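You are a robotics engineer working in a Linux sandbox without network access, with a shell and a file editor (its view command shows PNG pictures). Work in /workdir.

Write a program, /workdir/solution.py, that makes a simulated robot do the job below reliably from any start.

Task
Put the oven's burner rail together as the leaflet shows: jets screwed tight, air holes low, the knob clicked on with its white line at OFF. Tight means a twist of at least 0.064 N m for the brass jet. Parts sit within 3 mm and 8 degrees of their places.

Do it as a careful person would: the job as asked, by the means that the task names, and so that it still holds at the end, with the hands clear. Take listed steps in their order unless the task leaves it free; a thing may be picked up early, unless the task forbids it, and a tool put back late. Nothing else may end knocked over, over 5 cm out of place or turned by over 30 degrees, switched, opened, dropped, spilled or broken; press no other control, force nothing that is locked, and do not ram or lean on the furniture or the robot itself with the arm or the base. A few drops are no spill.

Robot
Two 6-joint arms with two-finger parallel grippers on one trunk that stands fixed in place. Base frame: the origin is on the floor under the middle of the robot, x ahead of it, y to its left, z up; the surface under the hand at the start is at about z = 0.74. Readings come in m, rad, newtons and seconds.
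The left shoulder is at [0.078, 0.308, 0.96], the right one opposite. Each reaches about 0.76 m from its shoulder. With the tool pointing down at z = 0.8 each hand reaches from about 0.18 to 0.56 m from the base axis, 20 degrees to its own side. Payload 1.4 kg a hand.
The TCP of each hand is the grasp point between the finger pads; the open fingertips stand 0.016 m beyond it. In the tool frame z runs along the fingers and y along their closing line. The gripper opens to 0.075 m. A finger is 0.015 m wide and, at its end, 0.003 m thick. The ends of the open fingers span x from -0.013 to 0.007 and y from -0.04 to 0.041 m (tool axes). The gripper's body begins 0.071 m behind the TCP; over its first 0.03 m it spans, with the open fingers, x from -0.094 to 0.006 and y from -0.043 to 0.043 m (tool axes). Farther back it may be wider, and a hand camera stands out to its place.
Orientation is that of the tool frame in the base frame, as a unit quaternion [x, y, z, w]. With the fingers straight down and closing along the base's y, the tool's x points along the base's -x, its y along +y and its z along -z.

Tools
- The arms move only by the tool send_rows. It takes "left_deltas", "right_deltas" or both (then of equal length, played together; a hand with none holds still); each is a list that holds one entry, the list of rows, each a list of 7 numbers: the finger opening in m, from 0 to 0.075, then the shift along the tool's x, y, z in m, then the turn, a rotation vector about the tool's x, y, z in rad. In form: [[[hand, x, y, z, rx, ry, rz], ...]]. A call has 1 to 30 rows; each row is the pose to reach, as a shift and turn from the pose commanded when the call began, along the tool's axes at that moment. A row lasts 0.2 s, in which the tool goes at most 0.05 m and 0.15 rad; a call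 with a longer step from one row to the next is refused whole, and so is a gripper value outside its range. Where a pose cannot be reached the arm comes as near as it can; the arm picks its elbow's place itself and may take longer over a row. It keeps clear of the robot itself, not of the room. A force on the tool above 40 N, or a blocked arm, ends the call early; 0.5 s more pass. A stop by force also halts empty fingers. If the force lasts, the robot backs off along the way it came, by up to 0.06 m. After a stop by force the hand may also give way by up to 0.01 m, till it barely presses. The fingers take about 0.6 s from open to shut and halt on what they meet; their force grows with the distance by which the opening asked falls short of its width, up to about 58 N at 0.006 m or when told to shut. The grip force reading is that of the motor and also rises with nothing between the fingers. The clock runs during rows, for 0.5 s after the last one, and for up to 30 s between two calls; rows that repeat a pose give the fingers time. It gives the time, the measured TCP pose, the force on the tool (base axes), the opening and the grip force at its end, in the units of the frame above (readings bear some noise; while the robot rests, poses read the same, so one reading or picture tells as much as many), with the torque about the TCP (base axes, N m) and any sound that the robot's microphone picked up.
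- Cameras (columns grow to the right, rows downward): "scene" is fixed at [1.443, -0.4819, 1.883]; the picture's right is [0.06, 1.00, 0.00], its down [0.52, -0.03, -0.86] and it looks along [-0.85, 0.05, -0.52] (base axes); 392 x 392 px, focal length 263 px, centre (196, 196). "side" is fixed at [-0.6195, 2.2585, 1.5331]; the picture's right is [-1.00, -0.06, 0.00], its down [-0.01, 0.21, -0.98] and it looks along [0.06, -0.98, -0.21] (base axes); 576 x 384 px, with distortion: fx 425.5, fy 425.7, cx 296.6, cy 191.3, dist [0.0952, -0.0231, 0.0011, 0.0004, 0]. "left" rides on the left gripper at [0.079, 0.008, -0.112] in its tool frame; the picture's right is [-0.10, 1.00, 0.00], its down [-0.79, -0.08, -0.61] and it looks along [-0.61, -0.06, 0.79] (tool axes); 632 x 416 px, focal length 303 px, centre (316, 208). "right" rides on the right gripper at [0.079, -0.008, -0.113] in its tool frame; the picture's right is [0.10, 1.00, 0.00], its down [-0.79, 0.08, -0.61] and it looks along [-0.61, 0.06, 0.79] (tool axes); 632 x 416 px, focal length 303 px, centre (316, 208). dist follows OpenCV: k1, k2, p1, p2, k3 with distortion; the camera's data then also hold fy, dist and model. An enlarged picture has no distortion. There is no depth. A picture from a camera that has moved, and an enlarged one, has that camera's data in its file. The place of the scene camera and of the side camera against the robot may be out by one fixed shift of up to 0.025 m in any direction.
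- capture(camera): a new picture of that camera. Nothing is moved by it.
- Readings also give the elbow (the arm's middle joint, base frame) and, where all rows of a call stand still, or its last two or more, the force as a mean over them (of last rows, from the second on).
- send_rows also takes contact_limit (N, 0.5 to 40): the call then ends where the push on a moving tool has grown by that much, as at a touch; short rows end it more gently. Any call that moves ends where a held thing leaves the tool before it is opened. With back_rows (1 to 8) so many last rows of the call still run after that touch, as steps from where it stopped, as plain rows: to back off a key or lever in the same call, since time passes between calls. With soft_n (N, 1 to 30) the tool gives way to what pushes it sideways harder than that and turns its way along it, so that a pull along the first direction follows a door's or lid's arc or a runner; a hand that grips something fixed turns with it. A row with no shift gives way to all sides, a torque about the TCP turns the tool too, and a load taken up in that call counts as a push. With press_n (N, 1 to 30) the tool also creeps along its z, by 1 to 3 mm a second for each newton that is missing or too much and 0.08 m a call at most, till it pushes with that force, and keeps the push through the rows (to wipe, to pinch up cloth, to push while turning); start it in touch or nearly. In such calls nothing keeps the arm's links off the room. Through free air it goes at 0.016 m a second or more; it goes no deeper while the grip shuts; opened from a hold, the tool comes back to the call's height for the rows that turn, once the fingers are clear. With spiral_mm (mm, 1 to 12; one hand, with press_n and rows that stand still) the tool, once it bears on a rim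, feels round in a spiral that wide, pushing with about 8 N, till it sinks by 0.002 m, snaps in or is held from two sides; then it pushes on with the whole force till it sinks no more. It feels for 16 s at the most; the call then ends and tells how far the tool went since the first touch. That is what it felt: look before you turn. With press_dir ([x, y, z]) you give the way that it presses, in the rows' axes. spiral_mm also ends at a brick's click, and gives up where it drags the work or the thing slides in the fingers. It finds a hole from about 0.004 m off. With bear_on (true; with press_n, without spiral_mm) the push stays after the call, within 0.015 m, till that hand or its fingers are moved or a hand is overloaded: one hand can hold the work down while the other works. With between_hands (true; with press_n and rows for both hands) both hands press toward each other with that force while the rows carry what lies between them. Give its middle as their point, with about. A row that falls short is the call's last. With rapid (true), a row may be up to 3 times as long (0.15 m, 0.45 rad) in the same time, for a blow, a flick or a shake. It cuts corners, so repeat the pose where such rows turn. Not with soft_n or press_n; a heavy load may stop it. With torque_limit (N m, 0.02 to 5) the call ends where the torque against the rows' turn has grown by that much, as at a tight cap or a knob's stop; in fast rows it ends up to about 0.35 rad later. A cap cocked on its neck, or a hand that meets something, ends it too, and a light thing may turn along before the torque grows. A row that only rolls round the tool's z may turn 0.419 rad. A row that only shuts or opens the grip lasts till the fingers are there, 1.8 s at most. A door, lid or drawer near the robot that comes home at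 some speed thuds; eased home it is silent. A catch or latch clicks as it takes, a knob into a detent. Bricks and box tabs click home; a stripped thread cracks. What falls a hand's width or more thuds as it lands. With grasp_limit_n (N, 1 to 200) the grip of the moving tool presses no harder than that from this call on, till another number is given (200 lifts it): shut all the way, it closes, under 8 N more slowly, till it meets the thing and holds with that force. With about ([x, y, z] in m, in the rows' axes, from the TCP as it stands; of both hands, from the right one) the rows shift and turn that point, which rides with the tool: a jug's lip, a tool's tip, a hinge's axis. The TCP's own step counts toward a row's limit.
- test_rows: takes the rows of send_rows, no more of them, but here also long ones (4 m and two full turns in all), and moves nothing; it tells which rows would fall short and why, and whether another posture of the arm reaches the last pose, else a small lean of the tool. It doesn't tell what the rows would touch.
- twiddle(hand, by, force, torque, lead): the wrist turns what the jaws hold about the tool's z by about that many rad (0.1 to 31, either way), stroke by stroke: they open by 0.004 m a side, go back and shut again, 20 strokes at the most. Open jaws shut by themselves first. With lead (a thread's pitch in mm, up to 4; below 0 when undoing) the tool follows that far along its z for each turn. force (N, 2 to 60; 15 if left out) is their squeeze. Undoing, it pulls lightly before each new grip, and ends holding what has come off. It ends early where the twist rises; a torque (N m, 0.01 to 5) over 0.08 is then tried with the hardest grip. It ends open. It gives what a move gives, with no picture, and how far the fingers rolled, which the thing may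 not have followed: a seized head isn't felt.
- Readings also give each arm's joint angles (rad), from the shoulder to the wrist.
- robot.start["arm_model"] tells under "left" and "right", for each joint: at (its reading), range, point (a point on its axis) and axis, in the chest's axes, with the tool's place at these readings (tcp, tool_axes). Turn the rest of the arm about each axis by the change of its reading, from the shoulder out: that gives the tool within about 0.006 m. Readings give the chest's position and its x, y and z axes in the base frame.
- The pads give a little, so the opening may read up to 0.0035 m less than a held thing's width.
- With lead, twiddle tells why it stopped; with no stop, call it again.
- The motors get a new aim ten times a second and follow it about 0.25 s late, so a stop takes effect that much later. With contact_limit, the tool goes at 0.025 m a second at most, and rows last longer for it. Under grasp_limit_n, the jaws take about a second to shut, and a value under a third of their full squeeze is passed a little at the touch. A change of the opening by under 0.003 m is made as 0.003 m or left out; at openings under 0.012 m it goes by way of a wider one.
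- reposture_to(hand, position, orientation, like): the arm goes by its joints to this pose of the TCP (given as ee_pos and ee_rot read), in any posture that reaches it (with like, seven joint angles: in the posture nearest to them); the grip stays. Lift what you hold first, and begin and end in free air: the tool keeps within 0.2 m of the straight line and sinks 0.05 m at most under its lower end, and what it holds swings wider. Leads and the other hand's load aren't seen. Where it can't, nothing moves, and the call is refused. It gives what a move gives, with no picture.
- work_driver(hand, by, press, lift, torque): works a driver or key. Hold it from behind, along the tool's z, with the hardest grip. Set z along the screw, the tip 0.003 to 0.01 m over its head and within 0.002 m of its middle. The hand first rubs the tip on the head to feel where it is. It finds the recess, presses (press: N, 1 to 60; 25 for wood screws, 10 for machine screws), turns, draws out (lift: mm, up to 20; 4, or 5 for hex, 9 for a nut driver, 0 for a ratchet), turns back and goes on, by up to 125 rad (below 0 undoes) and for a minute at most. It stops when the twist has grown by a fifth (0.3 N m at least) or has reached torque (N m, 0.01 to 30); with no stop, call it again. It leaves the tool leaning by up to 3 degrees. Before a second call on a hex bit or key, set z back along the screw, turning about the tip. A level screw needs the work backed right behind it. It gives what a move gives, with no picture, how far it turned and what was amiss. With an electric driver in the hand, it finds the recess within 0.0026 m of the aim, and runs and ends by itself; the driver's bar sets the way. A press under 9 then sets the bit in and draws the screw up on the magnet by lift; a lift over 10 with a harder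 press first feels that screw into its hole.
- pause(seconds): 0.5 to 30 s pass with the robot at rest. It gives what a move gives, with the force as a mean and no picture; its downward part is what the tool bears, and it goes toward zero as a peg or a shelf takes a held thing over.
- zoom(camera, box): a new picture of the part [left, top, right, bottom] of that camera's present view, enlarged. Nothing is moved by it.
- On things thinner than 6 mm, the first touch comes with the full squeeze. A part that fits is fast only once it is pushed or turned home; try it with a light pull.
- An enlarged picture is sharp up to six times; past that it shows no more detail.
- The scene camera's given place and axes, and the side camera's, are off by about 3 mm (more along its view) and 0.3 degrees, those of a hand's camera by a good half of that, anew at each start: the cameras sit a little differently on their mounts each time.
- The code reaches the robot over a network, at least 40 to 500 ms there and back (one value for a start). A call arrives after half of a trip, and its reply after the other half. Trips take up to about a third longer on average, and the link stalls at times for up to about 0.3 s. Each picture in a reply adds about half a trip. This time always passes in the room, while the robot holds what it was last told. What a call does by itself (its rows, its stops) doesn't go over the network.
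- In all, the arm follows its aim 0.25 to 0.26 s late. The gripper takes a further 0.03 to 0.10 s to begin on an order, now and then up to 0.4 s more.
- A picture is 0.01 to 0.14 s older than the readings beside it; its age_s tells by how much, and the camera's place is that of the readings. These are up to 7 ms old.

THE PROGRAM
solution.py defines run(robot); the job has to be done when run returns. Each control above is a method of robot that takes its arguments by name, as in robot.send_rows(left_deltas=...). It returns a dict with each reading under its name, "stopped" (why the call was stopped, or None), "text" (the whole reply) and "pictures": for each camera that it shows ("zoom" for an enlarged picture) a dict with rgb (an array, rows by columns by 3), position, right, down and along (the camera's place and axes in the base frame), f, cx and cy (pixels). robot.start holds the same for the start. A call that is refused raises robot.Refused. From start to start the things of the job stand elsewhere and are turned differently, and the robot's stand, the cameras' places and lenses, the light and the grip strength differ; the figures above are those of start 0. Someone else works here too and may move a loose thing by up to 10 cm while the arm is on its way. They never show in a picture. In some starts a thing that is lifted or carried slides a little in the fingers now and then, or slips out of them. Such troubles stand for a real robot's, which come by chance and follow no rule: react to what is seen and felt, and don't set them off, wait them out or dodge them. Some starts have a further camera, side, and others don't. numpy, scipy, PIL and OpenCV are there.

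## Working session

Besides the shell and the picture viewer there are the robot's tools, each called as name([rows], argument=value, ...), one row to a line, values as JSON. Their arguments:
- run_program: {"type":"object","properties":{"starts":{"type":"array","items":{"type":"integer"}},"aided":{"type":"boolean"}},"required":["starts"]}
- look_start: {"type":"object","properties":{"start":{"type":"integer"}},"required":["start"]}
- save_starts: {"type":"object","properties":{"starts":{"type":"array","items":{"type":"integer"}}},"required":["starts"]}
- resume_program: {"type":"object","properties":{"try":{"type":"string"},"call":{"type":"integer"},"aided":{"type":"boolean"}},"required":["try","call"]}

Start 0 reads:
time: 0.0
left_ee_pos: [0.2879, 0.4268, 0.9642]
left_ee_rot: [-0.005, 1.0, 0.001, 0.0]
left_contact_force: [0.3, 0.3, 0.8]
left_torque: [0.0, 0.0, 0.01]
left_opening: 0.0749
left_gripper_force: 0.0
left_joint angles: [-0.438, 0.108, 0.0, 1.775, 1.258, 1.573, -0.426]
left_elbow: [0.1039, 0.3201, 1.222]
right_ee_pos: [0.3486, -0.1868, 0.9651]
right_ee_rot: [-0.004, 1.0, -0.004, 0.002]
right_contact_force: [-0.5, -0.3, -0.9]
right_torque: [0.0, 0.02, 0.03]
right_opening: 0.0749
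right_gripper_force: 0.2
right_joint angles: [0.333, 0.305, 0.0, 1.531, 1.306, 1.58, 0.325]
right_elbow: [0.154, -0.268, 1.2119]
chest position: [-0.0, 0.0, 0.9599]
chest axes: [[1.0, -0.0004, 0.0], [0.0004, 1.0, 0.0], [0.0, 0.0, 1.0]]
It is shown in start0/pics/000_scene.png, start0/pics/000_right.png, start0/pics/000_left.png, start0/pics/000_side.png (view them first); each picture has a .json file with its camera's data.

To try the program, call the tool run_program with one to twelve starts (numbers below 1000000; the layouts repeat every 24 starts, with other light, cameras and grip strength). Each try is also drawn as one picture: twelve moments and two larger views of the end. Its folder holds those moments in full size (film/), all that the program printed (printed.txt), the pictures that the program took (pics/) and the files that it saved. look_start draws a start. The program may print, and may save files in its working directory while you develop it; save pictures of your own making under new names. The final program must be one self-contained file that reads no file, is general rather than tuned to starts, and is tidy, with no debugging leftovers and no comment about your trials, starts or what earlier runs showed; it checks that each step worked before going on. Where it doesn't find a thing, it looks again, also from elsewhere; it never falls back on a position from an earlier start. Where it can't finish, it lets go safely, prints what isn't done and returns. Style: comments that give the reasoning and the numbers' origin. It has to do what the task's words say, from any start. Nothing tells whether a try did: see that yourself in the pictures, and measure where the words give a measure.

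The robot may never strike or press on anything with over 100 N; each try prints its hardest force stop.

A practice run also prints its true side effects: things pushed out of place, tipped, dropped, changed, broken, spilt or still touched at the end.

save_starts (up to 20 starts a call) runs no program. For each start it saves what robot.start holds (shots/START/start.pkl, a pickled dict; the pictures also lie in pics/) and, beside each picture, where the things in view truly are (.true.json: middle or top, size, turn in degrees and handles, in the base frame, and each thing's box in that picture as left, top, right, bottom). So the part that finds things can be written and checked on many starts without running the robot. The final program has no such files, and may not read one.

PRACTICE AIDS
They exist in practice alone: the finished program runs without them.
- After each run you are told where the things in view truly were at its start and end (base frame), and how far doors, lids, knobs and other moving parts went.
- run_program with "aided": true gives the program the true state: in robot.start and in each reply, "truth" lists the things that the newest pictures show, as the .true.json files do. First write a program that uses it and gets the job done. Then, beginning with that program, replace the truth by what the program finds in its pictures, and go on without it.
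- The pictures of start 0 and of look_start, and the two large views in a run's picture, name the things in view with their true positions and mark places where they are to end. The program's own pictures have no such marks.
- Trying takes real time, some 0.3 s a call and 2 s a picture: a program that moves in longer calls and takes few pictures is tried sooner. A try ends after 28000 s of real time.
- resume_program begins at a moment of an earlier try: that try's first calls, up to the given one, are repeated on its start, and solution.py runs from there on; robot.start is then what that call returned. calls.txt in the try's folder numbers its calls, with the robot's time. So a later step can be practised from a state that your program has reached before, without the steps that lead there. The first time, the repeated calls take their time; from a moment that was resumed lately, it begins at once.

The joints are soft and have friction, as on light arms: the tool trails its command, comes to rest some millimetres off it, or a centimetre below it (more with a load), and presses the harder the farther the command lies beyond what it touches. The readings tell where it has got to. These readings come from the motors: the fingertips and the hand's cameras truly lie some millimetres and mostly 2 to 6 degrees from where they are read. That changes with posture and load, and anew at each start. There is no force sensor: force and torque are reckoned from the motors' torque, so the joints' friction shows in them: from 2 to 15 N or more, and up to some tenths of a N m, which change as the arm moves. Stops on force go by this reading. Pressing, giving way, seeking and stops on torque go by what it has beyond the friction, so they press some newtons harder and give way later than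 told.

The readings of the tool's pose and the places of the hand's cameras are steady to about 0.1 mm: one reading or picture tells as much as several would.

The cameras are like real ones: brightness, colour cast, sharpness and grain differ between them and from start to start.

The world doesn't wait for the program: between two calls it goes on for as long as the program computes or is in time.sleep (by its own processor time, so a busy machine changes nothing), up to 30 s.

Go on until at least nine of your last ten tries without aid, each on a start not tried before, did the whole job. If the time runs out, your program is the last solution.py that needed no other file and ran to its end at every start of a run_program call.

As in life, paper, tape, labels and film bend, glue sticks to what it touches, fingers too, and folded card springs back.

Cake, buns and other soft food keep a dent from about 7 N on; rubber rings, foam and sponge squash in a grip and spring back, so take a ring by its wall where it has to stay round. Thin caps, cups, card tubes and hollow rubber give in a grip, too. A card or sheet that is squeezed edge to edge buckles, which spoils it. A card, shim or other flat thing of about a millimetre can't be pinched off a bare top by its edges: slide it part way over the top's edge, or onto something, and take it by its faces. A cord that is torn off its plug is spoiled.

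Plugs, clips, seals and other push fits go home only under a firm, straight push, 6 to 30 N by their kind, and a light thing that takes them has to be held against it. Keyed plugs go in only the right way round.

```bash
cd /workdir; ls -laR . | head -100; cat start0/pics/*.json; nproc; free -g; python3 --version; pip list 2>/dev/null
```

```text
.:
total 16
drwxr-xr-x  4 agent agent 4096 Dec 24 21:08 .
drwxr-xr-x 22 root  root  4096 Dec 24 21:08 ..
drwxr-xr-x  2 agent agent 4096 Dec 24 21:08 pics
drwxr-xr-x  3 agent agent 4096 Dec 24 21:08 start0

./pics:
total 8
drwxr-xr-x 2 agent agent 4096 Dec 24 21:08 .
drwxr-xr-x 4 agent agent 4096 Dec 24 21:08 ..

./start0:
total 12
drwxr-xr-x 3 agent agent 4096 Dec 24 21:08 .
drwxr-xr-x 4 agent agent 4096 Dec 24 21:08 ..
drwxr-xr-x 2 agent agent 4096 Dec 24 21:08 pics

./start0/pics:
total 1528
drwxr-xr-x 2 agent agent   4096 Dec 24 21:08 .
drwxr-xr-x 3 agent agent   4096 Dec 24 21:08 ..
-rw-r--r-- 1 agent agent    199 Jan  1  1970 000_left.json
-rw-r--r-- 1 agent agent 410720 Jan  1  1970 000_left.png
-rw-r--r-- 1 agent agent    199 Jan  1  1970 000_right.json
-rw-r--r-- 1 agent agent 391743 Jan  1  1970 000_right.png
-rw-r--r-- 1 agent agent    194 Jan  1  1970 000_scene.json
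-rw-r--r-- 1 agent agent 277177 Jan  1  1970 000_scene.png
-rw-r--r-- 1 agent agent    277 Jan  1  1970 000_side.json
-rw-r--r-- 1 agent agent 451147 Jan  1  1970 000_side.png
{"position": [0.2092, 0.4334, 1.0765], "right": [0.0866, 0.9963, 0.0005], "down": [0.7873, -0.0687, 0.6127], "along": [0.6105, -0.0527, -0.7902], "f": 302.6, "cx": 316.0, "cy": 208.0, "age_s": 0.028}{"position": [0.2695, -0.1955, 1.077], "right": [-0.1059, 0.9943, -0.0094], "down": [0.7844, 0.0893, 0.6138], "along": [0.6112, 0.0576, -0.7894], "f": 302.6, "cx": 316.0, "cy": 208.0, "age_s": 0.023}{"position": [1.443, -0.4819, 1.883], "right": [0.0606, 0.9982, 0.0], "down": [0.516, -0.0313, -0.856], "along": [-0.8544, 0.0519, -0.5169], "f": 263.0, "cx": 196.0, "cy": 196.0, "age_s": 0.085}{"position": [-0.6195, 2.2585, 1.5331], "right": [-0.9983, -0.0585, 0.0], "down": [-0.0122, 0.2077, -0.9781], "along": [0.0572, -0.9765, -0.208], "f": 425.5, "cx": 296.6, "cy": 191.3, "fy": 425.7, "dist": [0.0952, -0.0231, 0.0011, 0.0004, 0], "model": "radial", "age_s": 0.079}2
               total        used        free      shared  buff/cache   available
Mem:               3           0           3           0           0           3
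Swap:              0           0           0
Python 3.13.15
```

View /workdir/start0/pics/000_scene.png

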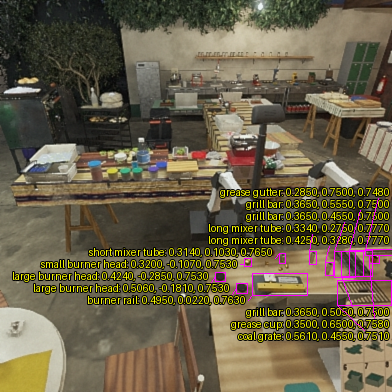

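View /workdir/start0/pics/000_right.png

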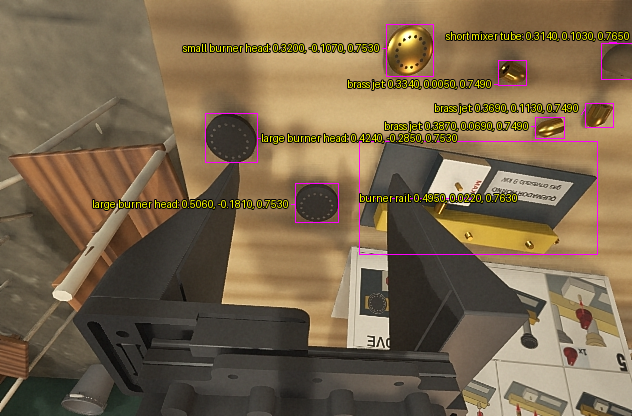

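View /workdir/start0/pics/000_left.png

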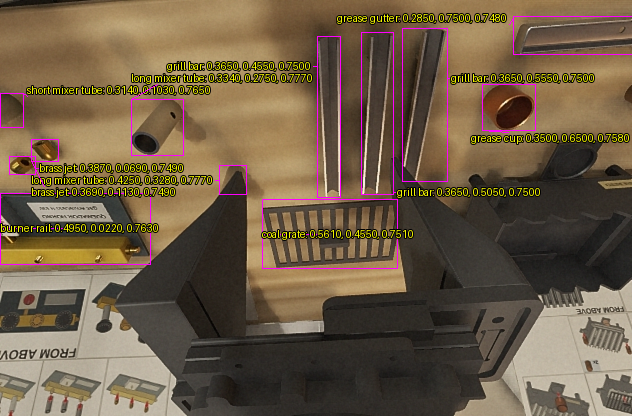

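View /workdir/start0/pics/000_side.png

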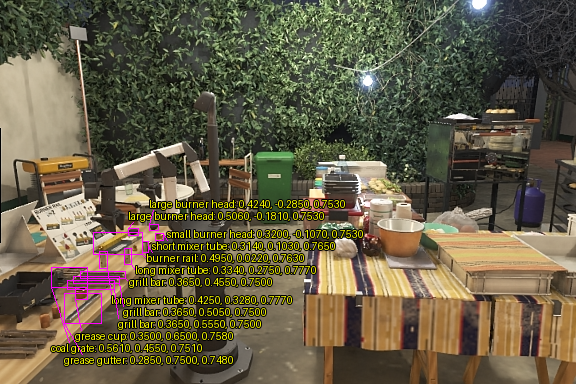

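save_starts(starts=[0,1,2,3,4,5,6,7,8,9,10,11])

```text
shots/0: start.pkl, pics/000_scene.true.json, pics/000_right.true.json, pics/000_left.true.json, pics/000_side.true.json
shots/1: start.pkl, pics/000_scene.true.json, pics/000_right.true.json, pics/000_left.true.json, pics/000_side.true.json
shots/2: start.pkl, pics/000_scene.true.json, pics/000_right.true.json, pics/000_left.true.json, pics/000_side.true.json
shots/3: start.pkl, pics/000_scene.true.json, pics/000_right.true.json, pics/000_left.true.json, pics/000_side.true.json
shots/4: start.pkl, pics/000_scene.true.json, pics/000_right.true.json, pics/000_left.true.json, pics/000_side.true.json
shots/5: start.pkl, pics/000_scene.true.json, pics/000_right.true.json, pics/000_left.true.json, pics/000_side.true.json
shots/6: start.pkl, pics/000_scene.true.json, pics/000_right.true.json, pics/000_left.true.json, pics/000_side.true.json
shots/7: start.pkl, pics/000_scene.true.json, pics/000_right.true.json, pics/000_left.true.json, pics/000_side.true.json
shots/8: start.pkl, pics/000_scene.true.json, pics/000_right.true.json, pics/000_left.true.json, pics/000_side.true.json
shots/9: start.pkl, pics/000_scene.true.json, pics/000_right.true.json, pics/000_left.true.json, pics/000_side.true.json
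shots/10: start.pkl, pics/000_scene.true.json, pics/000_right.true.json, pics/000_left.true.json, pics/000_side.true.json
shots/11: start.pkl, pics/000_scene.true.json, pics/000_right.true.json, pics/000_left.true.json, pics/000_side.true.json
```

look_start(start=1)

```text
time: 0.0
left_ee_pos: [0.3292, 0.2206, 0.9638]
left_ee_rot: [0.002, 1.0, 0.003, 0.0]
left_contact_force: [0.0, -0.9, -1.1]
left_torque: [0.01, 0.01, -0.01]
left_opening: 0.0749
left_gripper_force: 0.2
left_joint angles: [0.253, 0.197, 0.0, 1.672, 1.274, 1.578, 0.248]
left_elbow: [0.1289, 0.282, 1.2191]
right_ee_pos: [0.3176, -0.0947, 0.965]
right_ee_rot: [-0.007, 1.0, 0.006, -0.003]
right_contact_force: [0.3, -0.7, 0.3]
right_torque: [0.01, -0.01, 0.02]
right_opening: 0.0749
right_gripper_force: 0.1
right_joint angles: [0.593, 0.358, 0.0, 1.461, 1.321, 1.557, 0.579]
right_elbow: [0.153, -0.2372, 1.2071]
chest position: [0.0, 0.0, 0.9602]
chest axes: [[1.0, 0.0, 0.0], [0.0, 1.0, 0.0], [0.0, 0.0, 1.0]]
pictures: runs/002_start1/pics/000_scene.png, runs/002_start1/pics/000_right.png, runs/002_start1/pics/000_left.png, runs/002_start1/pics/000_side.png
```

```bash
cd /workdir; cat shots/0/pics/000_right.true.json; echo; cat shots/0/pics/000_scene.true.json; echo; python3 -c "
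import pickle
d=pickle.load(open('shots/0/start.pkl','rb'))
for k,v in d.items():
    if k!='pictures': print(k,':',v)
for k,v in d['pictures'].items(): print(k,{a:(b if a!='rgb' else b.shape) for a,b in v.items()})
"; python3 -c "import cv2,numpy,scipy,PIL; print(cv2.__version__,numpy.__version__,scipy.__version__,PIL.__version__)"; which gcc g++ cc; python3 -c "import torch"; python3 -c "import matplotlib"; python3 -c "import sklearn"
```

```text
{"time_s": 0.0, "things": [{"name": "burner rail", "centre": [0.495, 0.022, 0.763], "size": [0.271, 0.13, 0.047], "yaw": -95.0, "tilt": 0, "foot_top_z": [0.74, 0.787], "box": [359, 141, 597, 254]}, {"name": "long mixer tube", "centre": [0.425, 0.328, 0.777], "size": [0.025, 0.025, 0.075], "yaw": -103.0, "tilt": 0, "foot_top_z": [0.74, 0.815]}, {"name": "large burner head", "centre": [0.506, -0.181, 0.753], "size": [0.056, 0.056, 0.026], "yaw": -34.0, "tilt": 0, "foot_top_z": [0.74, 0.766], "box": [295, 183, 338, 222]}, {"name": "short mixer tube", "centre": [0.314, 0.103, 0.765], "size": [0.025, 0.025, 0.05], "yaw": 172.0, "tilt": 0, "foot_top_z": [0.74, 0.79], "box": [601, 43, 632, 79]}, {"name": "small burner head", "centre": [0.32, -0.107, 0.753], "size": [0.042, 0.042, 0.026], "yaw": -139.0, "tilt": 0, "foot_top_z": [0.74, 0.766], "box": [386, 24, 433, 76]}, {"name": "long mixer tube", "centre": [0.334, 0.275, 0.777], "size": [0.025, 0.025, 0.075], "yaw": 107.0, "tilt": 0, "foot_top_z": [0.74, 0.815]}, {"name": "large burner head", "centre": [0.424, -0.285, 0.753], "size": [0.056, 0.056, 0.026], "yaw": 118.0, "tilt": 0, "foot_top_z": [0.74, 0.766], "box": [205, 113, 257, 162]}, {"name": "brass jet", "centre": [0.387, 0.069, 0.749], "size": [0.018, 0.018, 0.022], "yaw": -63.0, "tilt": 90, "foot_top_z": [0.74, 0.758], "box":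 [535, 117, 564, 138]}, {"name": "brass jet", "centre": [0.334, 0.005, 0.749], "size": [0.018, 0.018, 0.022], "yaw": 71.0, "tilt": 90, "foot_top_z": [0.74, 0.758], "box": [498, 60, 526, 85]}, {"name": "brass jet", "centre": [0.369, 0.113, 0.749], "size": [0.018, 0.018, 0.022], "yaw": 5.0, "tilt": 90, "foot_top_z": [0.74, 0.758], "box": [585, 103, 613, 127]}, {"name": "grill bar", "centre": [0.365, 0.455, 0.75], "size": [0.02, 0.19, 0.021], "yaw": -90.0, "tilt": 0, "foot_top_z": [0.74, 0.761]}, {"name": "grill bar", "centre": [0.365, 0.505, 0.75], "size": [0.02, 0.19, 0.021], "yaw": -90.0, "tilt": 0, "foot_top_z": [0.74, 0.761]}, {"name": "grill bar", "centre": [0.365, 0.555, 0.75], "size": [0.02, 0.19, 0.021], "yaw": -90.0, "tilt": 0, "foot_top_z": [0.74, 0.761]}, {"name": "grease cup", "centre": [0.35, 0.65, 0.758], "size": [0.04, 0.039, 0.035], "yaw": -90.0, "tilt": 0, "foot_top_z": [0.74, 0.775]}, {"name": "coal grate", "centre": [0.561, 0.455, 0.751], "size": [0.208, 0.142, 0.023], "yaw": -90.0, "tilt": 0, "foot_top_z": [0.74, 0.763]}, {"name": "grease gutter", "centre": [0.285, 0.75, 0.748], "size": [0.21, 0.024, 0.016], "yaw": -90.0, "tilt": 0, "foot_top_z": [0.74, 0.756]}]}
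{"time_s": 0.0, "things": [{"name": "burner rail", "centre": [0.495, 0.022, 0.763], "size": [0.271, 0.13, 0.047], "yaw": -95.0, "tilt": 0, "foot_top_z": [0.74, 0.787], "box": [252, 273, 307, 295]}, {"name": "long mixer tube", "centre": [0.425, 0.328, 0.777], "size": [0.025, 0.025, 0.075], "yaw": -103.0, "tilt": 0, "foot_top_z": [0.74, 0.815], "box": [325, 262, 333, 275]}, {"name": "large burner head", "centre": [0.506, -0.181, 0.753], "size": [0.056, 0.056, 0.026], "yaw": -34.0, "tilt": 0, "foot_top_z": [0.74, 0.766], "box": [236, 283, 247, 293]}, {"name": "short mixer tube", "centre": [0.314, 0.103, 0.765], "size": [0.025, 0.025, 0.05], "yaw": 172.0, "tilt": 0, "foot_top_z": [0.74, 0.79], "box": [279, 253, 285, 263]}, {"name": "small burner head", "centre": [0.32, -0.107, 0.753], "size": [0.042, 0.042, 0.026], "yaw": -139.0, "tilt": 0, "foot_top_z": [0.74, 0.766], "box": [244, 258, 251, 266]}, {"name": "long mixer tube", "centre": [0.334, 0.275, 0.777], "size": [0.025, 0.025, 0.075], "yaw": 107.0, "tilt": 0, "foot_top_z": [0.74, 0.815], "box": [309, 251, 316, 264]}, {"name": "large burner head", "centre": [0.424, -0.285, 0.753], "size": [0.056, 0.056, 0.026], "yaw": 118.0, "tilt": 0, "foot_top_z": [0.74, 0.766], "box": [215, 272, 225, 281]}, {"name": "brass jet", "centre": [0.387, 0.069, 0.749], "size": [0.018, 0.018, 0.022], "yaw": -63.0, "tilt": 90, "foot_top_z": [0.74, 0.758]}, {"name": "brass jet", "centre": [0.334, 0.005, 0.749], "size": [0.018, 0.018, 0.022], "yaw": 71.0, "tilt": 90, "foot_top_z": [0.74, 0.758]}, {"name": "brass jet", "centre": [0.369, 0.113, 0.749], "size": [0.018, 0.018, 0.022], "yaw": 5.0, "tilt": 90, "foot_top_z": [0.74, 0.758]}, {"name": "grill bar", "centre": [0.365, 0.455, 0.75], "size": [0.02, 0.19, 0.021], "yaw": -90.0, "tilt": 0, "foot_top_z":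 [0.74, 0.761], "box": [334, 251, 355, 277]}, {"name": "grill bar", "centre": [0.365, 0.505, 0.75], "size": [0.02, 0.19, 0.021], "yaw": -90.0, "tilt": 0, "foot_top_z": [0.74, 0.761], "box": [341, 251, 363, 276]}, {"name": "grill bar", "centre": [0.365, 0.555, 0.75], "size": [0.02, 0.19, 0.021], "yaw": -90.0, "tilt": 0, "foot_top_z": [0.74, 0.761], "box": [349, 250, 372, 276]}, {"name": "grease cup", "centre": [0.35, 0.65, 0.758], "size": [0.04, 0.039, 0.035], "yaw": -90.0, "tilt": 0, "foot_top_z": [0.74, 0.775], "box": [369, 255, 379, 263]}, {"name": "coal grate", "centre": [0.561, 0.455, 0.751], "size": [0.208, 0.142, 0.023], "yaw": -90.0, "tilt": 0, "foot_top_z": [0.74, 0.763], "box": [337, 280, 391, 305]}, {"name": "grease gutter", "centre": [0.285, 0.75, 0.748], "size": [0.21, 0.024, 0.016], "yaw": -90.0, "tilt": 0, "foot_top_z": [0.74, 0.756], "box": [365, 249, 392, 255]}]}
stopped : None
text : time: 0.0
left_ee_pos: [0.2879, 0.4268, 0.9642]
left_ee_rot: [-0.005, 1.0, 0.001, 0.0]
left_contact_force: [0.3, 0.3, 0.8]
left_torque: [0.0, 0.0, 0.01]
left_opening: 0.0749
left_gripper_force: 0.0
left_joint angles: [-0.438, 0.108, 0.0, 1.775, 1.258, 1.573, -0.426]
left_elbow: [0.1039, 0.3201, 1.222]
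right_ee_pos: [0.3486, -0.1868, 0.9651]
right_ee_rot: [-0.004, 1.0, -0.004, 0.002]
right_contact_force: [-0.5, -0.3, -0.9]
right_torque: [0.0, 0.02, 0.03]
right_opening: 0.0749
right_gripper_force: 0.2
right_joint angles: [0.333, 0.305, 0.0, 1.531, 1.306, 1.58, 0.325]
right_elbow: [0.154, -0.268, 1.2119]
chest position: [-0.0, 0.0, 0.9599]
chest axes: [[1.0, -0.0004, 0.0], [0.0004, 1.0, 0.0], [0.0, 0.0, 1.0]]
time : 0.0
left_ee_pos : [0.2879, 0.4268, 0.9642]
left_ee_rot : [-0.005, 1.0, 0.001, 0.0]
left_contact_force : [0.3, 0.3, 0.8]
left_torque : [0.0, 0.0, 0.01]
left_opening : 0.0749
left_gripper_force : 0.0
left_joint angles : [-0.438, 0.108, 0.0, 1.775, 1.258, 1.573, -0.426]
left_elbow : [0.1039, 0.3201, 1.222]
right_ee_pos : [0.3486, -0.1868, 0.9651]
right_ee_rot : [-0.004, 1.0, -0.004, 0.002]
right_contact_force : [-0.5, -0.3, -0.9]
right_torque : [0.0, 0.02, 0.03]
right_opening : 0.0749
right_gripper_force : 0.2
right_joint angles : [0.333, 0.305, 0.0, 1.531, 1.306, 1.58, 0.325]
right_elbow : [0.154, -0.268, 1.2119]
chest position : [-0.0, 0.0, 0.9599]
chest axes : [[1.0, -0.0004, 0.0], [0.0004, 1.0, 0.0], [0.0, 0.0, 1.0]]
arm_model : {'left': {'at': [-0.43738, 0.10734, 0.0, 1.77535, 1.25786, 1.57184, -0.42656], 'range': [[-2.58309, 3.01942], [-1.53589, 2.05949], [0.0, 0.0], [0.03491, 3.05433], [-1.53589, 1.53589], [0.03491, 3.10669], [-2.05949, 2.05949]], 'point': [[0.06, 0.3, -0.0409], [0.0781, 0.3084, 0.0], [0.0781, 0.3084, 0.0], [0.1038, 0.3204, 0.2625], [0.3317, 0.427, 0.2444], [0.3675, 0.4438, 0.1704], [0.3318, 0.4271, 0.1351]], 'axis': [[0.0, 0.0, -1.0], [-0.4235, 0.9059, 0.0], [0.0, 0.0, 0.0], [-0.4235, 0.9059, 0.0], [-0.4235, 0.9059, 0.0], [0.9059, 0.4235, 0.001], [-0.0005, -0.0014, 1.0]], 'slides': [False, False, False, False, False, False, False], 'tcp':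 [0.2878, 0.4268, 0.0041], 'tool_axes': [[-0.9999, -0.0107, -0.0005], [-0.0107, 0.9999, 0.0014], [0.0005, 0.0014, -1.0]]}, 'right': {'at': [0.33336, 0.30526, 0.0, 1.53118, 1.30516, 1.57952, 0.32498], 'range': [[-2.58309, 3.01942], [-1.53589, 2.05949], [0.0, 0.0], [0.03491, 3.05433], [-1.53589, 1.53589], [0.03491, 3.10669], [-2.05949, 2.05949]], 'point': [[0.06, -0.3, -0.0409], [0.0789, -0.2934, 0.0], [0.0789, -0.2934, 0.0], [0.1539, -0.2675, 0.2518], [0.3921, -0.185, 0.2454], [0.4295, -0.1721, 0.1714], [0.3922, -0.1853, 0.1361]], 'axis': [[0.0, 0.0, 1.0], [-0.3272, 0.945, 0.0], [0.0, 0.0, 0.0], [-0.3272, 0.945, 0.0], [-0.3272, 0.945, 0.0], [-0.945, -0.3272, -0.0001], [0.0029, -0.0083, -1.0]], 'slides': [False, False, False, False, False, False, False], 'tcp': [0.3486, -0.1867, 0.0049], 'tool_axes': [[-1.0, -0.0085, -0.0029], [-0.0084, 0.9999, -0.0083], [0.0029, -0.0083, -1.0]]}}
scene {'position': array([ 1.443 , -0.4819,  1.883 ]), 'right': array([0.0606, 0.9982, 0.    ]), 'down': array([ 0.516 , -0.0313, -0.856 ]), 'along': array([-0.8544,  0.0519, -0.5169]), 'f': 263.0, 'cx': 196.0, 'cy': 196.0, 'age_s': 0.085, 'rgb': (392, 392, 3)}
right {'position': array([ 0.2695, -0.1955,  1.077 ]), 'right': array([-0.1059,  0.9943, -0.0094]), 'down': array([0.7844, 0.0893, 0.6138]), 'along': array([ 0.6112,  0.0576, -0.7894]), 'f': 302.6, 'cx': 316.0, 'cy': 208.0, 'age_s': 0.023, 'rgb': (416, 632, 3)}
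left {'position': array([0.2092, 0.4334, 1.0765]), 'right': array([8.660e-02, 9.963e-01, 5.000e-04]), 'down': array([ 0.7873, -0.0687,  0.6127]), 'along': array([ 0.6105, -0.0527, -0.7902]), 'f': 302.6, 'cx': 316.0, 'cy': 208.0, 'age_s': 0.028, 'rgb': (416, 632, 3)}
side {'position': array([-0.6195,  2.2585,  1.5331]), 'right': array([-0.9983, -0.0585,  0.    ]), 'down': array([-0.0122,  0.2077, -0.9781]), 'along': array([ 0.0572, -0.9765, -0.208 ]), 'f': 425.5, 'cx': 296.6, 'cy': 191.3, 'fy': 425.7, 'dist': array([ 0.0952, -0.0231,  0.0011,  0.0004,  0.    ]), 'model': 'radial', 'age_s': 0.079, 'rgb': (384, 576, 3)}
4.12.0 2.3.5 1.16.1 12.3.0which: no gcc in (/usr/local/sbin:/usr/local/bin:/usr/sbin:/usr/bin:/sbin:/bin)
which: no g++ in (/usr/local/sbin:/usr/local/bin:/usr/sbin:/usr/bin:/sbin:/bin)
which: no cc in (/usr/local/sbin:/usr/local/bin:/usr/sbin:/usr/bin:/sbin:/bin)
Traceback (most recent call last):
  File "<string>", line 1, in <module>
    import torch
ModuleNotFoundError: No module named 'torch'
Traceback (most recent call last):
  File "<string>", line 1, in <module>
    import matplotlib
ModuleNotFoundError: No module named 'matplotlib'
Traceback (most recent call last):
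  File "<string>", line 1, in <module>
    import sklearn
ModuleNotFoundError: No module named 'sklearn'
```

View /workdir/runs/002_start1/pics/000_right.png

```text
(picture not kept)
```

View /workdir/runs/002_start1/pics/000_left.png

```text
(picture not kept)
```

save_starts(starts=[12,13,14,15,16,17,18,19,20,21,22,23])

```text
shots/12: start.pkl, pics/000_scene.true.json, pics/000_right.true.json, pics/000_left.true.json, pics/000_side.true.json
shots/13: start.pkl, pics/000_scene.true.json, pics/000_right.true.json, pics/000_left.true.json, pics/000_side.true.json
shots/14: start.pkl, pics/000_scene.true.json, pics/000_right.true.json, pics/000_left.true.json, pics/000_side.true.json
shots/15: start.pkl, pics/000_scene.true.json, pics/000_right.true.json, pics/000_left.true.json, pics/000_side.true.json
shots/16: start.pkl, pics/000_scene.true.json, pics/000_right.true.json, pics/000_left.true.json, pics/000_side.true.json
shots/17: start.pkl, pics/000_scene.true.json, pics/000_right.true.json, pics/000_left.true.json, pics/000_side.true.json
shots/18: start.pkl, pics/000_scene.true.json, pics/000_right.true.json, pics/000_left.true.json, pics/000_side.true.json
shots/19: start.pkl, pics/000_scene.true.json, pics/000_right.true.json, pics/000_left.true.json, pics/000_side.true.json
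shots/20: start.pkl, pics/000_scene.true.json, pics/000_right.true.json, pics/000_left.true.json, pics/000_side.true.json
shots/21: start.pkl, pics/000_scene.true.json, pics/000_right.true.json, pics/000_left.true.json, pics/000_side.true.json
shots/22: start.pkl, pics/000_scene.true.json, pics/000_right.true.json, pics/000_left.true.json, pics/000_side.true.json
shots/23: start.pkl, pics/000_scene.true.json, pics/000_right.true.json, pics/000_left.true.json, pics/000_side.true.json
```

```bash
cd /workdir; mkdir -p dev; cat > dev/layouts.py <<'E'
import json,glob,pickle,sys
for s in range(24):
    th={}
    for f in glob.glob(f'shots/{s}/pics/*.true.json'):
        for t in json.load(open(f))['things']:
            th[(t['name'],tuple(t.get('centre',t.get('top'))))]=t
    d=pickle.load(open(f'shots/{s}/start.pkl','rb'))
    print(s,'L',d['left_ee_pos'][:2],'R',d['right_ee_pos'][:2],list(d['pictures']))
    o=''
    for k in sorted(th):
        t=th[k]
        if any(w in k[0] for w in['burner','jet','mixer','knob','leaflet']):
            o+=' %s(%.3f,%.3f,y%d%s)'%(''.join(w[:2] for w in k[0].split()),k[1][0],k[1][1],t['yaw'],',t%d'%t['tilt'] if t['tilt'] not in (0,) and 'jet' not in k[0] or ('jet' in k[0] and t['tilt']!=90) else '')
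    print('   ',o)
E
python3 dev/layouts.py
```

```text
0 L [0.2879, 0.4268] R [0.3486, -0.1868] ['scene', 'right', 'left', 'side']
     brje(0.334,0.005,y71) brje(0.369,0.113,y5) brje(0.387,0.069,y-63) bura(0.495,0.022,y-95) labuhe(0.424,-0.285,y118) labuhe(0.506,-0.181,y-34) lomitu(0.334,0.275,y107) lomitu(0.425,0.328,y-103) shmitu(0.314,0.103,y172) smbuhe(0.320,-0.107,y-139)
1 L [0.3292, 0.2206] R [0.3176, -0.0947] ['scene', 'right', 'left', 'side']
     brje(0.339,0.146,y172) brje(0.391,0.174,y-94) brje(0.391,0.312,y-109) bura(0.536,0.100,y-88) gakn(0.391,0.106,y-103) labuhe(0.362,-0.050,y6) labuhe(0.502,-0.123,y69) le(0.745,0.096,y-94) lomitu(0.302,0.367,y57) lomitu(0.595,0.324,y-77) shmitu(0.411,0.258,y165) smbuhe(0.370,0.039,y-16)
2 L [0.2852, 0.2761] R [0.268, -0.0351] ['scene', 'right', 'left', 'side']
     brje(0.291,0.287,y46) brje(0.292,0.342,y-95) brje(0.357,0.393,y46) bura(0.517,0.227,y94) gakn(0.342,0.173,y-155) labuhe(0.290,0.089,y145) labuhe(0.358,-0.028,y-64) le(0.709,0.200,y-91) lomitu(0.299,0.429,y148) lomitu(0.396,0.255,y-140) shmitu(0.280,0.488,y53) smbuhe(0.482,0.006,y94)
3 L [0.2869, 0.1701] R [0.3082, -0.1254] ['scene', 'right', 'left', 'side']
     brje(0.274,0.169,y150) brje(0.292,0.223,y-121) brje(0.309,0.058,y127) bura(0.490,0.123,y-91) gakn(0.381,0.071,y-152) labuhe(0.273,-0.064,y-46) labuhe(0.335,-0.164,y-58) le(0.683,0.209,y-94) lomitu(0.375,0.266,y24) lomitu(0.493,0.310,y11) shmitu(0.289,0.305,y70) smbuhe(0.372,0.171,y-41)
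4 L [0.3222, 0.2283] R [0.2677, -0.0295] ['scene', 'right', 'left', 'side']
     brje(0.360,0.237,y-67) brje(0.444,0.305,y-96) brje(0.453,0.208,y3) bura(0.553,0.229,y-92) gakn(0.374,0.130,y-98) labuhe(0.460,-0.073,y-77) labuhe(0.596,0.022,y64) lomitu(0.383,0.444,y-75) lomitu(0.400,0.330,y-70) shmitu(0.458,0.404,y-165) smbuhe(0.361,0.035,y176)
5 L [0.297, 0.1518] R [0.3135, -0.1066] ['scene', 'right', 'left', 'side']
     brje(0.234,0.171,y-97) brje(0.300,0.211,y-157) brje(0.353,0.066,y78) bura(0.472,0.124,y-88) gakn(0.226,-0.093,y-75) labuhe(0.310,-0.149,y152) labuhe(0.490,-0.087,y90) le(0.666,0.178,y-91) lomitu(0.285,0.270,y107) lomitu(0.486,0.401,y-58) shmitu(0.353,0.346,y169) smbuhe(0.340,-0.066,y-19)
6 L [0.2652, 0.4569] R [0.3116, -0.1321] ['scene', 'right', 'left', 'side']
     brje(0.351,-0.005,y-97) brje(0.378,0.040,y-166) brje(0.433,-0.027,y-152) bura(0.553,0.085,y-91) gakn(0.329,-0.149,y129) labuhe(0.380,0.235,y-130) labuhe(0.454,-0.129,y150) lomitu(0.409,0.375,y156) lomitu(0.524,0.318,y119) shmitu(0.395,0.139,y-15) smbuhe(0.592,-0.161,y-30)
7 L [0.3047, 0.2523] R [0.2689, -0.0242] ['scene', 'right', 'left', 'side']
     brje(0.443,0.402,y-122) brje(0.490,0.498,y-119) brje(0.503,0.180,y-59) bura(0.625,0.267,y-91) gakn(0.385,0.099,y-92) labuhe(0.473,0.097,y18) labuhe(0.594,-0.018,y87) lomitu(0.399,0.240,y11) lomitu(0.500,0.278,y152) shmitu(0.395,0.470,y-46) smbuhe(0.407,-0.011,y119)
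8 L [0.2401, 0.4865] R [0.3131, -0.1101] ['scene', 'right', 'left', 'side']
     brje(0.254,0.230,y-132) brje(0.377,0.207,y109) brje(0.379,0.304,y94) bura(0.501,0.158,y-97) gakn(0.384,-0.033,y-59) labuhe(0.333,0.137,y121) labuhe(0.498,-0.091,y-141) lomitu(0.346,0.546,y156) lomitu(0.385,0.475,y-72) shmitu(0.312,0.214,y29) smbuhe(0.379,-0.131,y56)
9 L [0.2877, 0.4217] R [0.3124, -0.2411] ['scene', 'right', 'left', 'side']
     brje(0.297,-0.018,y-121) brje(0.297,0.210,y66) brje(0.314,0.121,y124) bura(0.465,0.111,y-67) gakn(0.367,-0.091,y6) labuhe(0.296,-0.139,y109) labuhe(0.433,-0.230,y-16) lomitu(0.424,0.383,y-174) lomitu(0.543,0.336,y-19) shmitu(0.318,0.283,y14) smbuhe(0.340,-0.237,y52)
10 L [0.345, 0.1897] R [0.2658, -0.0659] ['scene', 'right', 'left', 'side']
     brje(0.419,0.144,y-92) brje(0.422,0.266,y-119) brje(0.424,0.218,y-157) bura(0.530,0.130,y-90) gakn(0.392,0.069,y165) labuhe(0.356,-0.100,y54) labuhe(0.424,-0.202,y-108) le(0.764,0.120,y-91) lomitu(0.319,0.340,y-18) lomitu(0.629,0.135,y60) shmitu(0.376,0.349,y109) smbuhe(0.353,0.154,y132)
11 L [0.2993, 0.2603] R [0.3203, -0.09] ['scene', 'right', 'left', 'side']
     brje(0.278,0.146,y-69) brje(0.285,0.301,y137) brje(0.292,0.411,y71) bura(0.429,0.154,y-88) gakn(0.308,0.094,y-80) labuhe(0.258,0.023,y173) labuhe(0.416,-0.074,y-104) le(0.667,0.202,y-90) lomitu(0.290,0.354,y4) lomitu(0.535,0.191,y-39) shmitu(0.279,0.194,y-139) smbuhe(0.275,-0.088,y-24)
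12 L [0.2791, 0.1855] R [0.2667, -0.0594] ['scene', 'right', 'left', 'side']
     brje(0.303,0.330,y110) brje(0.346,0.208,y-151) brje(0.347,0.095,y89) bura(0.491,0.230,y-94) gakn(0.273,0.117,y12) labuhe(0.311,-0.008,y-93) labuhe(0.509,-0.154,y4) lomitu(0.297,0.396,y50) lomitu(0.401,0.489,y-141) shmitu(0.330,0.151,y77) smbuhe(0.385,-0.095,y31)
13 L [0.3489, 0.186] R [0.3195, -0.0906] ['scene', 'right', 'left', 'side']
     brje(0.325,0.209,y58) brje(0.406,0.328,y-1) brje(0.420,0.238,y-169) bura(0.561,0.132,y-85) gakn(0.353,0.141,y-176) labuhe(0.414,-0.053,y-10) labuhe(0.498,-0.112,y1) le(0.759,0.180,y-90) lomitu(0.375,0.458,y-14) lomitu(0.514,0.392,y-172) shmitu(0.360,0.267,y45) smbuhe(0.386,0.078,y-116)
14 L [0.2789, 0.1826] R [0.2695, -0.0322] ['scene', 'right', 'left', 'side']
     brje(0.302,0.242,y-7) brje(0.347,0.393,y-2) brje(0.349,0.226,y-136) bura(0.450,0.215,y-91) gakn(0.247,0.137,y-61) labuhe(0.279,-0.063,y-166) labuhe(0.484,-0.061,y62) le(0.651,0.200,y-88) lomitu(0.225,0.279,y-70) lomitu(0.397,0.456,y-22) shmitu(0.340,0.141,y-93) smbuhe(0.317,-0.156,y19)
15 L [0.2751, 0.4407] R [0.2774, -0.1852] ['scene', 'right', 'left', 'side']
     brje(0.424,0.073,y89) brje(0.448,-0.006,y-151) brje(0.506,0.261,y56) bura(0.562,0.027,y-84) gakn(0.342,-0.108,y-37) labuhe(0.351,-0.003,y-143) labuhe(0.431,-0.128,y-15) lomitu(0.307,0.118,y69) lomitu(0.354,0.263,y-16) shmitu(0.452,0.406,y-29) smbuhe(0.593,-0.198,y78)
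16 L [0.2295, 0.5016] R [0.2679, -0.0511] ['scene', 'right', 'left', 'side']
     brje(0.406,0.246,y179) brje(0.440,0.459,y66) brje(0.471,0.214,y18) bura(0.598,0.145,y-91) gakn(0.427,0.066,y-156) labuhe(0.423,-0.071,y120) labuhe(0.633,-0.064,y96) lomitu(0.536,0.427,y-12) lomitu(0.598,0.354,y175) shmitu(0.481,0.379,y78) smbuhe(0.486,0.287,y-84)
17 L [0.3095, 0.2483] R [0.2868, -0.4206] ['scene', 'right', 'left', 'side']
     brje(0.415,0.216,y-130) brje(0.472,0.229,y9) brje(0.489,0.024,y-120,t0) bura(0.609,0.179,y-98) gakn(0.490,0.142,y174) labuhe(0.453,-0.046,y-54) labuhe(0.598,-0.075,y38) lomitu(0.443,0.506,y94) lomitu(0.683,0.426,y93) shmitu(0.558,0.396,y-96) smbuhe(0.377,0.090,y155)
18 L [0.3106, 0.1146] R [0.3189, -0.231] ['scene', 'right', 'left', 'side']
     brje(0.276,0.047,y-39) brje(0.290,0.170,y-40) brje(0.383,-0.034,y-59) bura(0.501,0.023,y-96) gakn(0.308,-0.024,y66) labuhe(0.302,-0.200,y-172) labuhe(0.369,0.088,y104) le(0.708,0.075,y-91) lomitu(0.355,0.337,y144) lomitu(0.367,0.266,y160) shmitu(0.333,0.158,y-8) smbuhe(0.378,-0.299,y170)
19 L [0.1835, 0.5264] R [0.2682, -0.0257] ['scene', 'right', 'left', 'side']
     brje(0.340,0.251,y126) brje(0.383,0.197,y175) brje(0.426,0.279,y52) bura(0.540,0.251,y-82) gakn(0.349,0.152,y83) labuhe(0.330,0.333,y162) labuhe(0.580,-0.025,y113) lomitu(0.401,0.507,y33) lomitu(0.426,0.457,y158) shmitu(0.583,0.462,y56) smbuhe(0.388,0.066,y69)
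20 L [0.3622, 0.2961] R [0.2698, -0.025] ['scene', 'right', 'left', 'side']
     brje(0.409,0.361,y-82) brje(0.428,0.218,y78) brje(0.475,0.374,y-120) bura(0.544,0.191,y-100) gakn(0.402,0.164,y159) labuhe(0.383,0.078,y-161) labuhe(0.463,-0.026,y-131) le(0.764,0.151,y-91) lomitu(0.311,0.154,y64) lomitu(0.527,0.453,y28) shmitu(0.344,0.309,y-25) smbuhe(0.325,-0.070,y80)
21 L [0.2989, 0.1459] R [0.3066, -0.1255] ['scene', 'right', 'left', 'side']
     brje(0.366,0.159,y-154) brje(0.401,0.081,y-39) brje(0.502,0.256,y92) bura(0.507,0.074,y95) gakn(0.292,-0.023,y47) labuhe(0.308,0.062,y140) labuhe(0.369,-0.081,y116) le(0.710,0.113,y-89) lomitu(0.311,0.290,y-19) lomitu(0.404,0.341,y128) shmitu(0.333,0.341,y87) smbuhe(0.572,-0.146,y61)
22 L [0.2856, 0.1713] R [0.253, -0.0948] ['scene', 'right', 'left', 'side']
     brje(0.350,0.136,y169) brje(0.399,0.176,y100) brje(0.446,0.162,y20) bura(0.549,0.167,y-87) gakn(0.418,0.077,y-172) labuhe(0.422,-0.021,y158) labuhe(0.571,-0.085,y50) lomitu(0.378,0.473,y163) lomitu(0.434,0.220,y-95) shmitu(0.405,0.338,y57) smbuhe(0.381,-0.138,y-119)
23 L [0.3513, 0.2272] R [0.2669, -0.0577] ['scene', 'right', 'left', 'side']
     brje(0.304,0.240,y-20) brje(0.338,0.330,y-139) brje(0.349,0.282,y150) bura(0.488,0.224,y-73) gakn(0.304,0.105,y-3) labuhe(0.296,0.019,y-82) labuhe(0.521,-0.021,y7) le(0.713,0.203,y-91) lomitu(0.276,0.352,y40) lomitu(0.580,0.436,y61) shmitu(0.380,0.492,y-130) smbuhe(0.303,-0.071,y-146)
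```

```bash
cd /workdir; cat > solution.py <<'E'
import numpy as np, pickle
from scipy.spatial.transform import Rotation as Rot

def Rdown(yaw=0.0, pitch=0.0):
    R0=np.diag([-1.,1,-1])
    return Rot.from_euler('z',yaw).as_matrix()@Rot.from_euler('y',-pitch).as_matrix()@R0

class Arm:
    def __init__(s,robot,side):
        s.r=robot; s.side=side; s.last=robot.start
        s.p,s.R=s.meas(); s.g=0.075
    def meas(s):
        return np.array(s.last[s.side+'_ee_pos']),Rot.from_quat(s.last[s.side+'_ee_rot']).as_matrix()
    def go(s,p,R,g=None,step=0.04,**kw):
        if g is not None: s.g=g
        d=s.R.T@(np.array(p)-s.p); w=Rot.from_matrix(s.R.T@R).as_rotvec()
        n=int(max(1,np.ceil(max(np.linalg.norm(d)/step,np.linalg.norm(w)/0.13))))
        rows=[[s.g,*(d*k/n),*(w*k/n)] for k in range(1,n+1)]
        rows+= [rows[-1]]*2
        s.last=s.r.send_rows(**{s.side+'_deltas':[rows]},**kw)
        s.p=np.array(p,float); s.R=R
        pm,Rm=s.meas()
        print('go',s.side,np.round(p,4),'err mm',np.round((pm-s.p)*1e3,1),'deg',np.round(np.degrees(Rot.from_matrix(Rm@R.T).as_rotvec()),2),s.last['stopped'],list(s.last['pictures']))
        return s.last

def run(robot):
    L=Arm(robot,'left'); Rr=Arm(robot,'right')
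    r=Rr.go([0.45,0.05,1.02],Rdown(0,0.95))
    print(r['text']); print(r.keys())
    c=robot.capture(camera='right'); print(c['text'])
    z=robot.zoom(camera='right',box=[160,0,470,200]); print(z['text']); print({k:(v if k!='rgb' else v.shape) for k,v in z['pictures']['zoom'].items()})
    r=Rr.go([0.45,0.05,1.06],Rdown(0,1.3))
    c=robot.capture(camera='right')
    z=robot.zoom(camera='right',box=[160,0,470,200])
    z=robot.zoom(camera='side',box=[0,180,120,280])
E
```

```text
(no output)
```

run_program(starts=[0], aided=true)

```text
start 0: the program ran to its end; ended at 7 s after 7 calls; force stops 0; side effects: none; picture: runs/004_start0/film.png
truly, at the start (base frame, m): burner rail middle [0.495, 0.022, 0.763], turned -95.0 degrees; long mixer tube middle [0.425, 0.328, 0.777], turned -103.0 degrees; large burner head middle [0.506, -0.181, 0.753], turned -34.0 degrees; short mixer tube middle [0.314, 0.103, 0.765], turned 172.0 degrees; small burner head middle [0.32, -0.107, 0.753], turned -139.0 degrees; long mixer tube middle [0.334, 0.275, 0.777], turned 107.0 degrees; large burner head middle [0.424, -0.285, 0.753], turned 118.0 degrees; brass jet middle [0.387, 0.069, 0.749], turned -63.0 degrees; brass jet middle [0.334, 0.005, 0.749], turned 71.0 degrees; brass jet middle [0.369, 0.113, 0.749], turned 5.0 degrees; grill bar middle [0.365, 0.455, 0.75], turned -90.0 degrees; grill bar middle [0.365, 0.505, 0.75], turned -90.0 degrees; grill bar middle [0.365, 0.555, 0.75], turned -90.0 degrees; grease cup middle [0.35, 0.65, 0.758], turned -90.0 degrees; coal grate middle [0.561, 0.455, 0.751], turned -90.0 degrees; grease gutter middle [0.285, 0.75, 0.748], turned -90.0 degrees
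truly, at the end (base frame, m): burner rail middle [0.495, 0.022, 0.763], turned -95.0 degrees; long mixer tube middle [0.425, 0.328, 0.777], turned -103.0 degrees; large burner head middle [0.506, -0.181, 0.753], turned -34.0 degrees; short mixer tube middle [0.314, 0.103, 0.765], turned 172.0 degrees; small burner head middle [0.32, -0.107, 0.753], turned -139.0 degrees; long mixer tube middle [0.334, 0.275, 0.777], turned 107.0 degrees; large burner head middle [0.424, -0.285, 0.753], turned 118.0 degrees; brass jet middle [0.387, 0.069, 0.749], turned -63.0 degrees; brass jet middle [0.334, 0.005, 0.749], turned 71.0 degrees; brass jet middle [0.369, 0.113, 0.749], turned 5.0 degrees; grill bar middle [0.365, 0.455, 0.75], turned -90.0 degrees; grill bar middle [0.365, 0.505, 0.75], turned -90.0 degrees; grill bar middle [0.365, 0.555, 0.75], turned -90.0 degrees; grease cup middle [0.35, 0.65, 0.758], turned -90.0 degrees; leaflet middle [0.704, 0.081, 0.873], turned -94.0 degrees; coal grate middle [0.561, 0.455, 0.751], turned -90.0 degrees
go right [0.45 0.05 1.02] err mm [-7.9 -5.8  1.7] deg [-0.06  1.2   0.36] None []
time: 2.7
left_ee_pos: [0.2877, 0.427, 0.9642]
left_ee_rot: [-0.005, 1.0, 0.001, 0.0]
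left_contact_force: [1.0, -0.1, 0.5]
left_mean force: [0.17, 0.07, 0.0]
left_torque: [0.01, -0.01, -0.01]
left_opening: 0.0749
left_gripper_force: 0.1
left_joint angles: [-0.438, 0.108, 0.0, 1.775, 1.258, 1.573, -0.426]
left_elbow: [0.1039, 0.3201, 1.222]
right_ee_pos: [0.4421, 0.0442, 1.0217]
right_ee_rot: [-0.003, 0.894, 0.001, 0.448]
right_contact_force: [-3.9, -7.7, -2.5]
right_mean force: [-4.62, -6.44, -2.78]
right_torque: [0.03, 0.09, 0.01]
right_opening: 0.0749
right_gripper_force: 0.1
right_joint angles: [0.895, 0.478, 0.0, 1.26, 0.705, 2.243, 0.637]
right_elbow: [0.148, -0.1902, 1.194]
right joints allow a turn about the tool's z of: [1.396, -2.793]
chest position: [-0.0, 0.0, 0.9599]
chest axes: [[1.0, 0.0, 0.0], [0.0, 1.0, 0.0], [0.0, 0.0, 1.0]]
dict_keys(['stopped', 'text', 'time', 'left_ee_pos', 'left_ee_rot', 'left_contact_force', 'left_mean force', 'left_torque', 'left_opening', 'left_gripper_force', 'left_joint angles', 'left_elbow', 'right_ee_pos', 'right_ee_rot', 'right_contact_force', 'right_mean force', 'right_torque', 'right_opening', 'right_gripper_force', 'right_joint angles', 'right_elbow', "right joints allow a turn about the tool's z of", 'chest position', 'chest axes', 'truth', 'pictures'])
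taken
2.04 times; it has an f, cx and cy of its own
{'position': array([0.3053, 0.0345, 1.0254]), 'right': array([-0.0635,  0.9947, -0.0807]), 'down': array([-0.0203,  0.0795,  0.9966]), 'along': array([0.9978, 0.0649, 0.0151]), 'f': 616.8, 'cx': 318.0, 'cy': 424.1, 'age_s': 0.042, 'rgb': (416, 632, 3)}
go right [0.45 0.05 1.06] err mm [ 2.9  1.7 -9.4] deg [-0.37  1.16  0.3 ] None []
```

```bash
cd /workdir; ls -R runs/004_start0 | head -40; cat runs/004_start0/calls.txt
```

```text
runs/004_start0:
calls.txt
film
film.png
pics
printed.txt
solution.py

runs/004_start0/film:
00_0s.png
01_0s.png
02_0s.png
03_6s.png
04_6s.png
05_6s.png
06_6s.png
07_6s.png
08_6s.png
09_7s.png
10_7s.png
11_7s.png

runs/004_start0/pics:
000_left.json
000_left.png
000_right.json
000_right.png
000_scene.json
000_scene.png
000_side.json
000_side.png
002_right.json
002_right.png
003_zoom.json
003_zoom.png
006_right.json
006_right.png
007_zoom.json
007_zoom.png
008_zoom.json
1 2.7 s send_rows
2 3.0 s capture
3 3.6 s zoom
4 5.6 s send_rows
5 5.9 s capture
6 6.4 s zoom
7 7.0 s zoom
```

View /workdir/runs/004_start0/pics/002_right.png

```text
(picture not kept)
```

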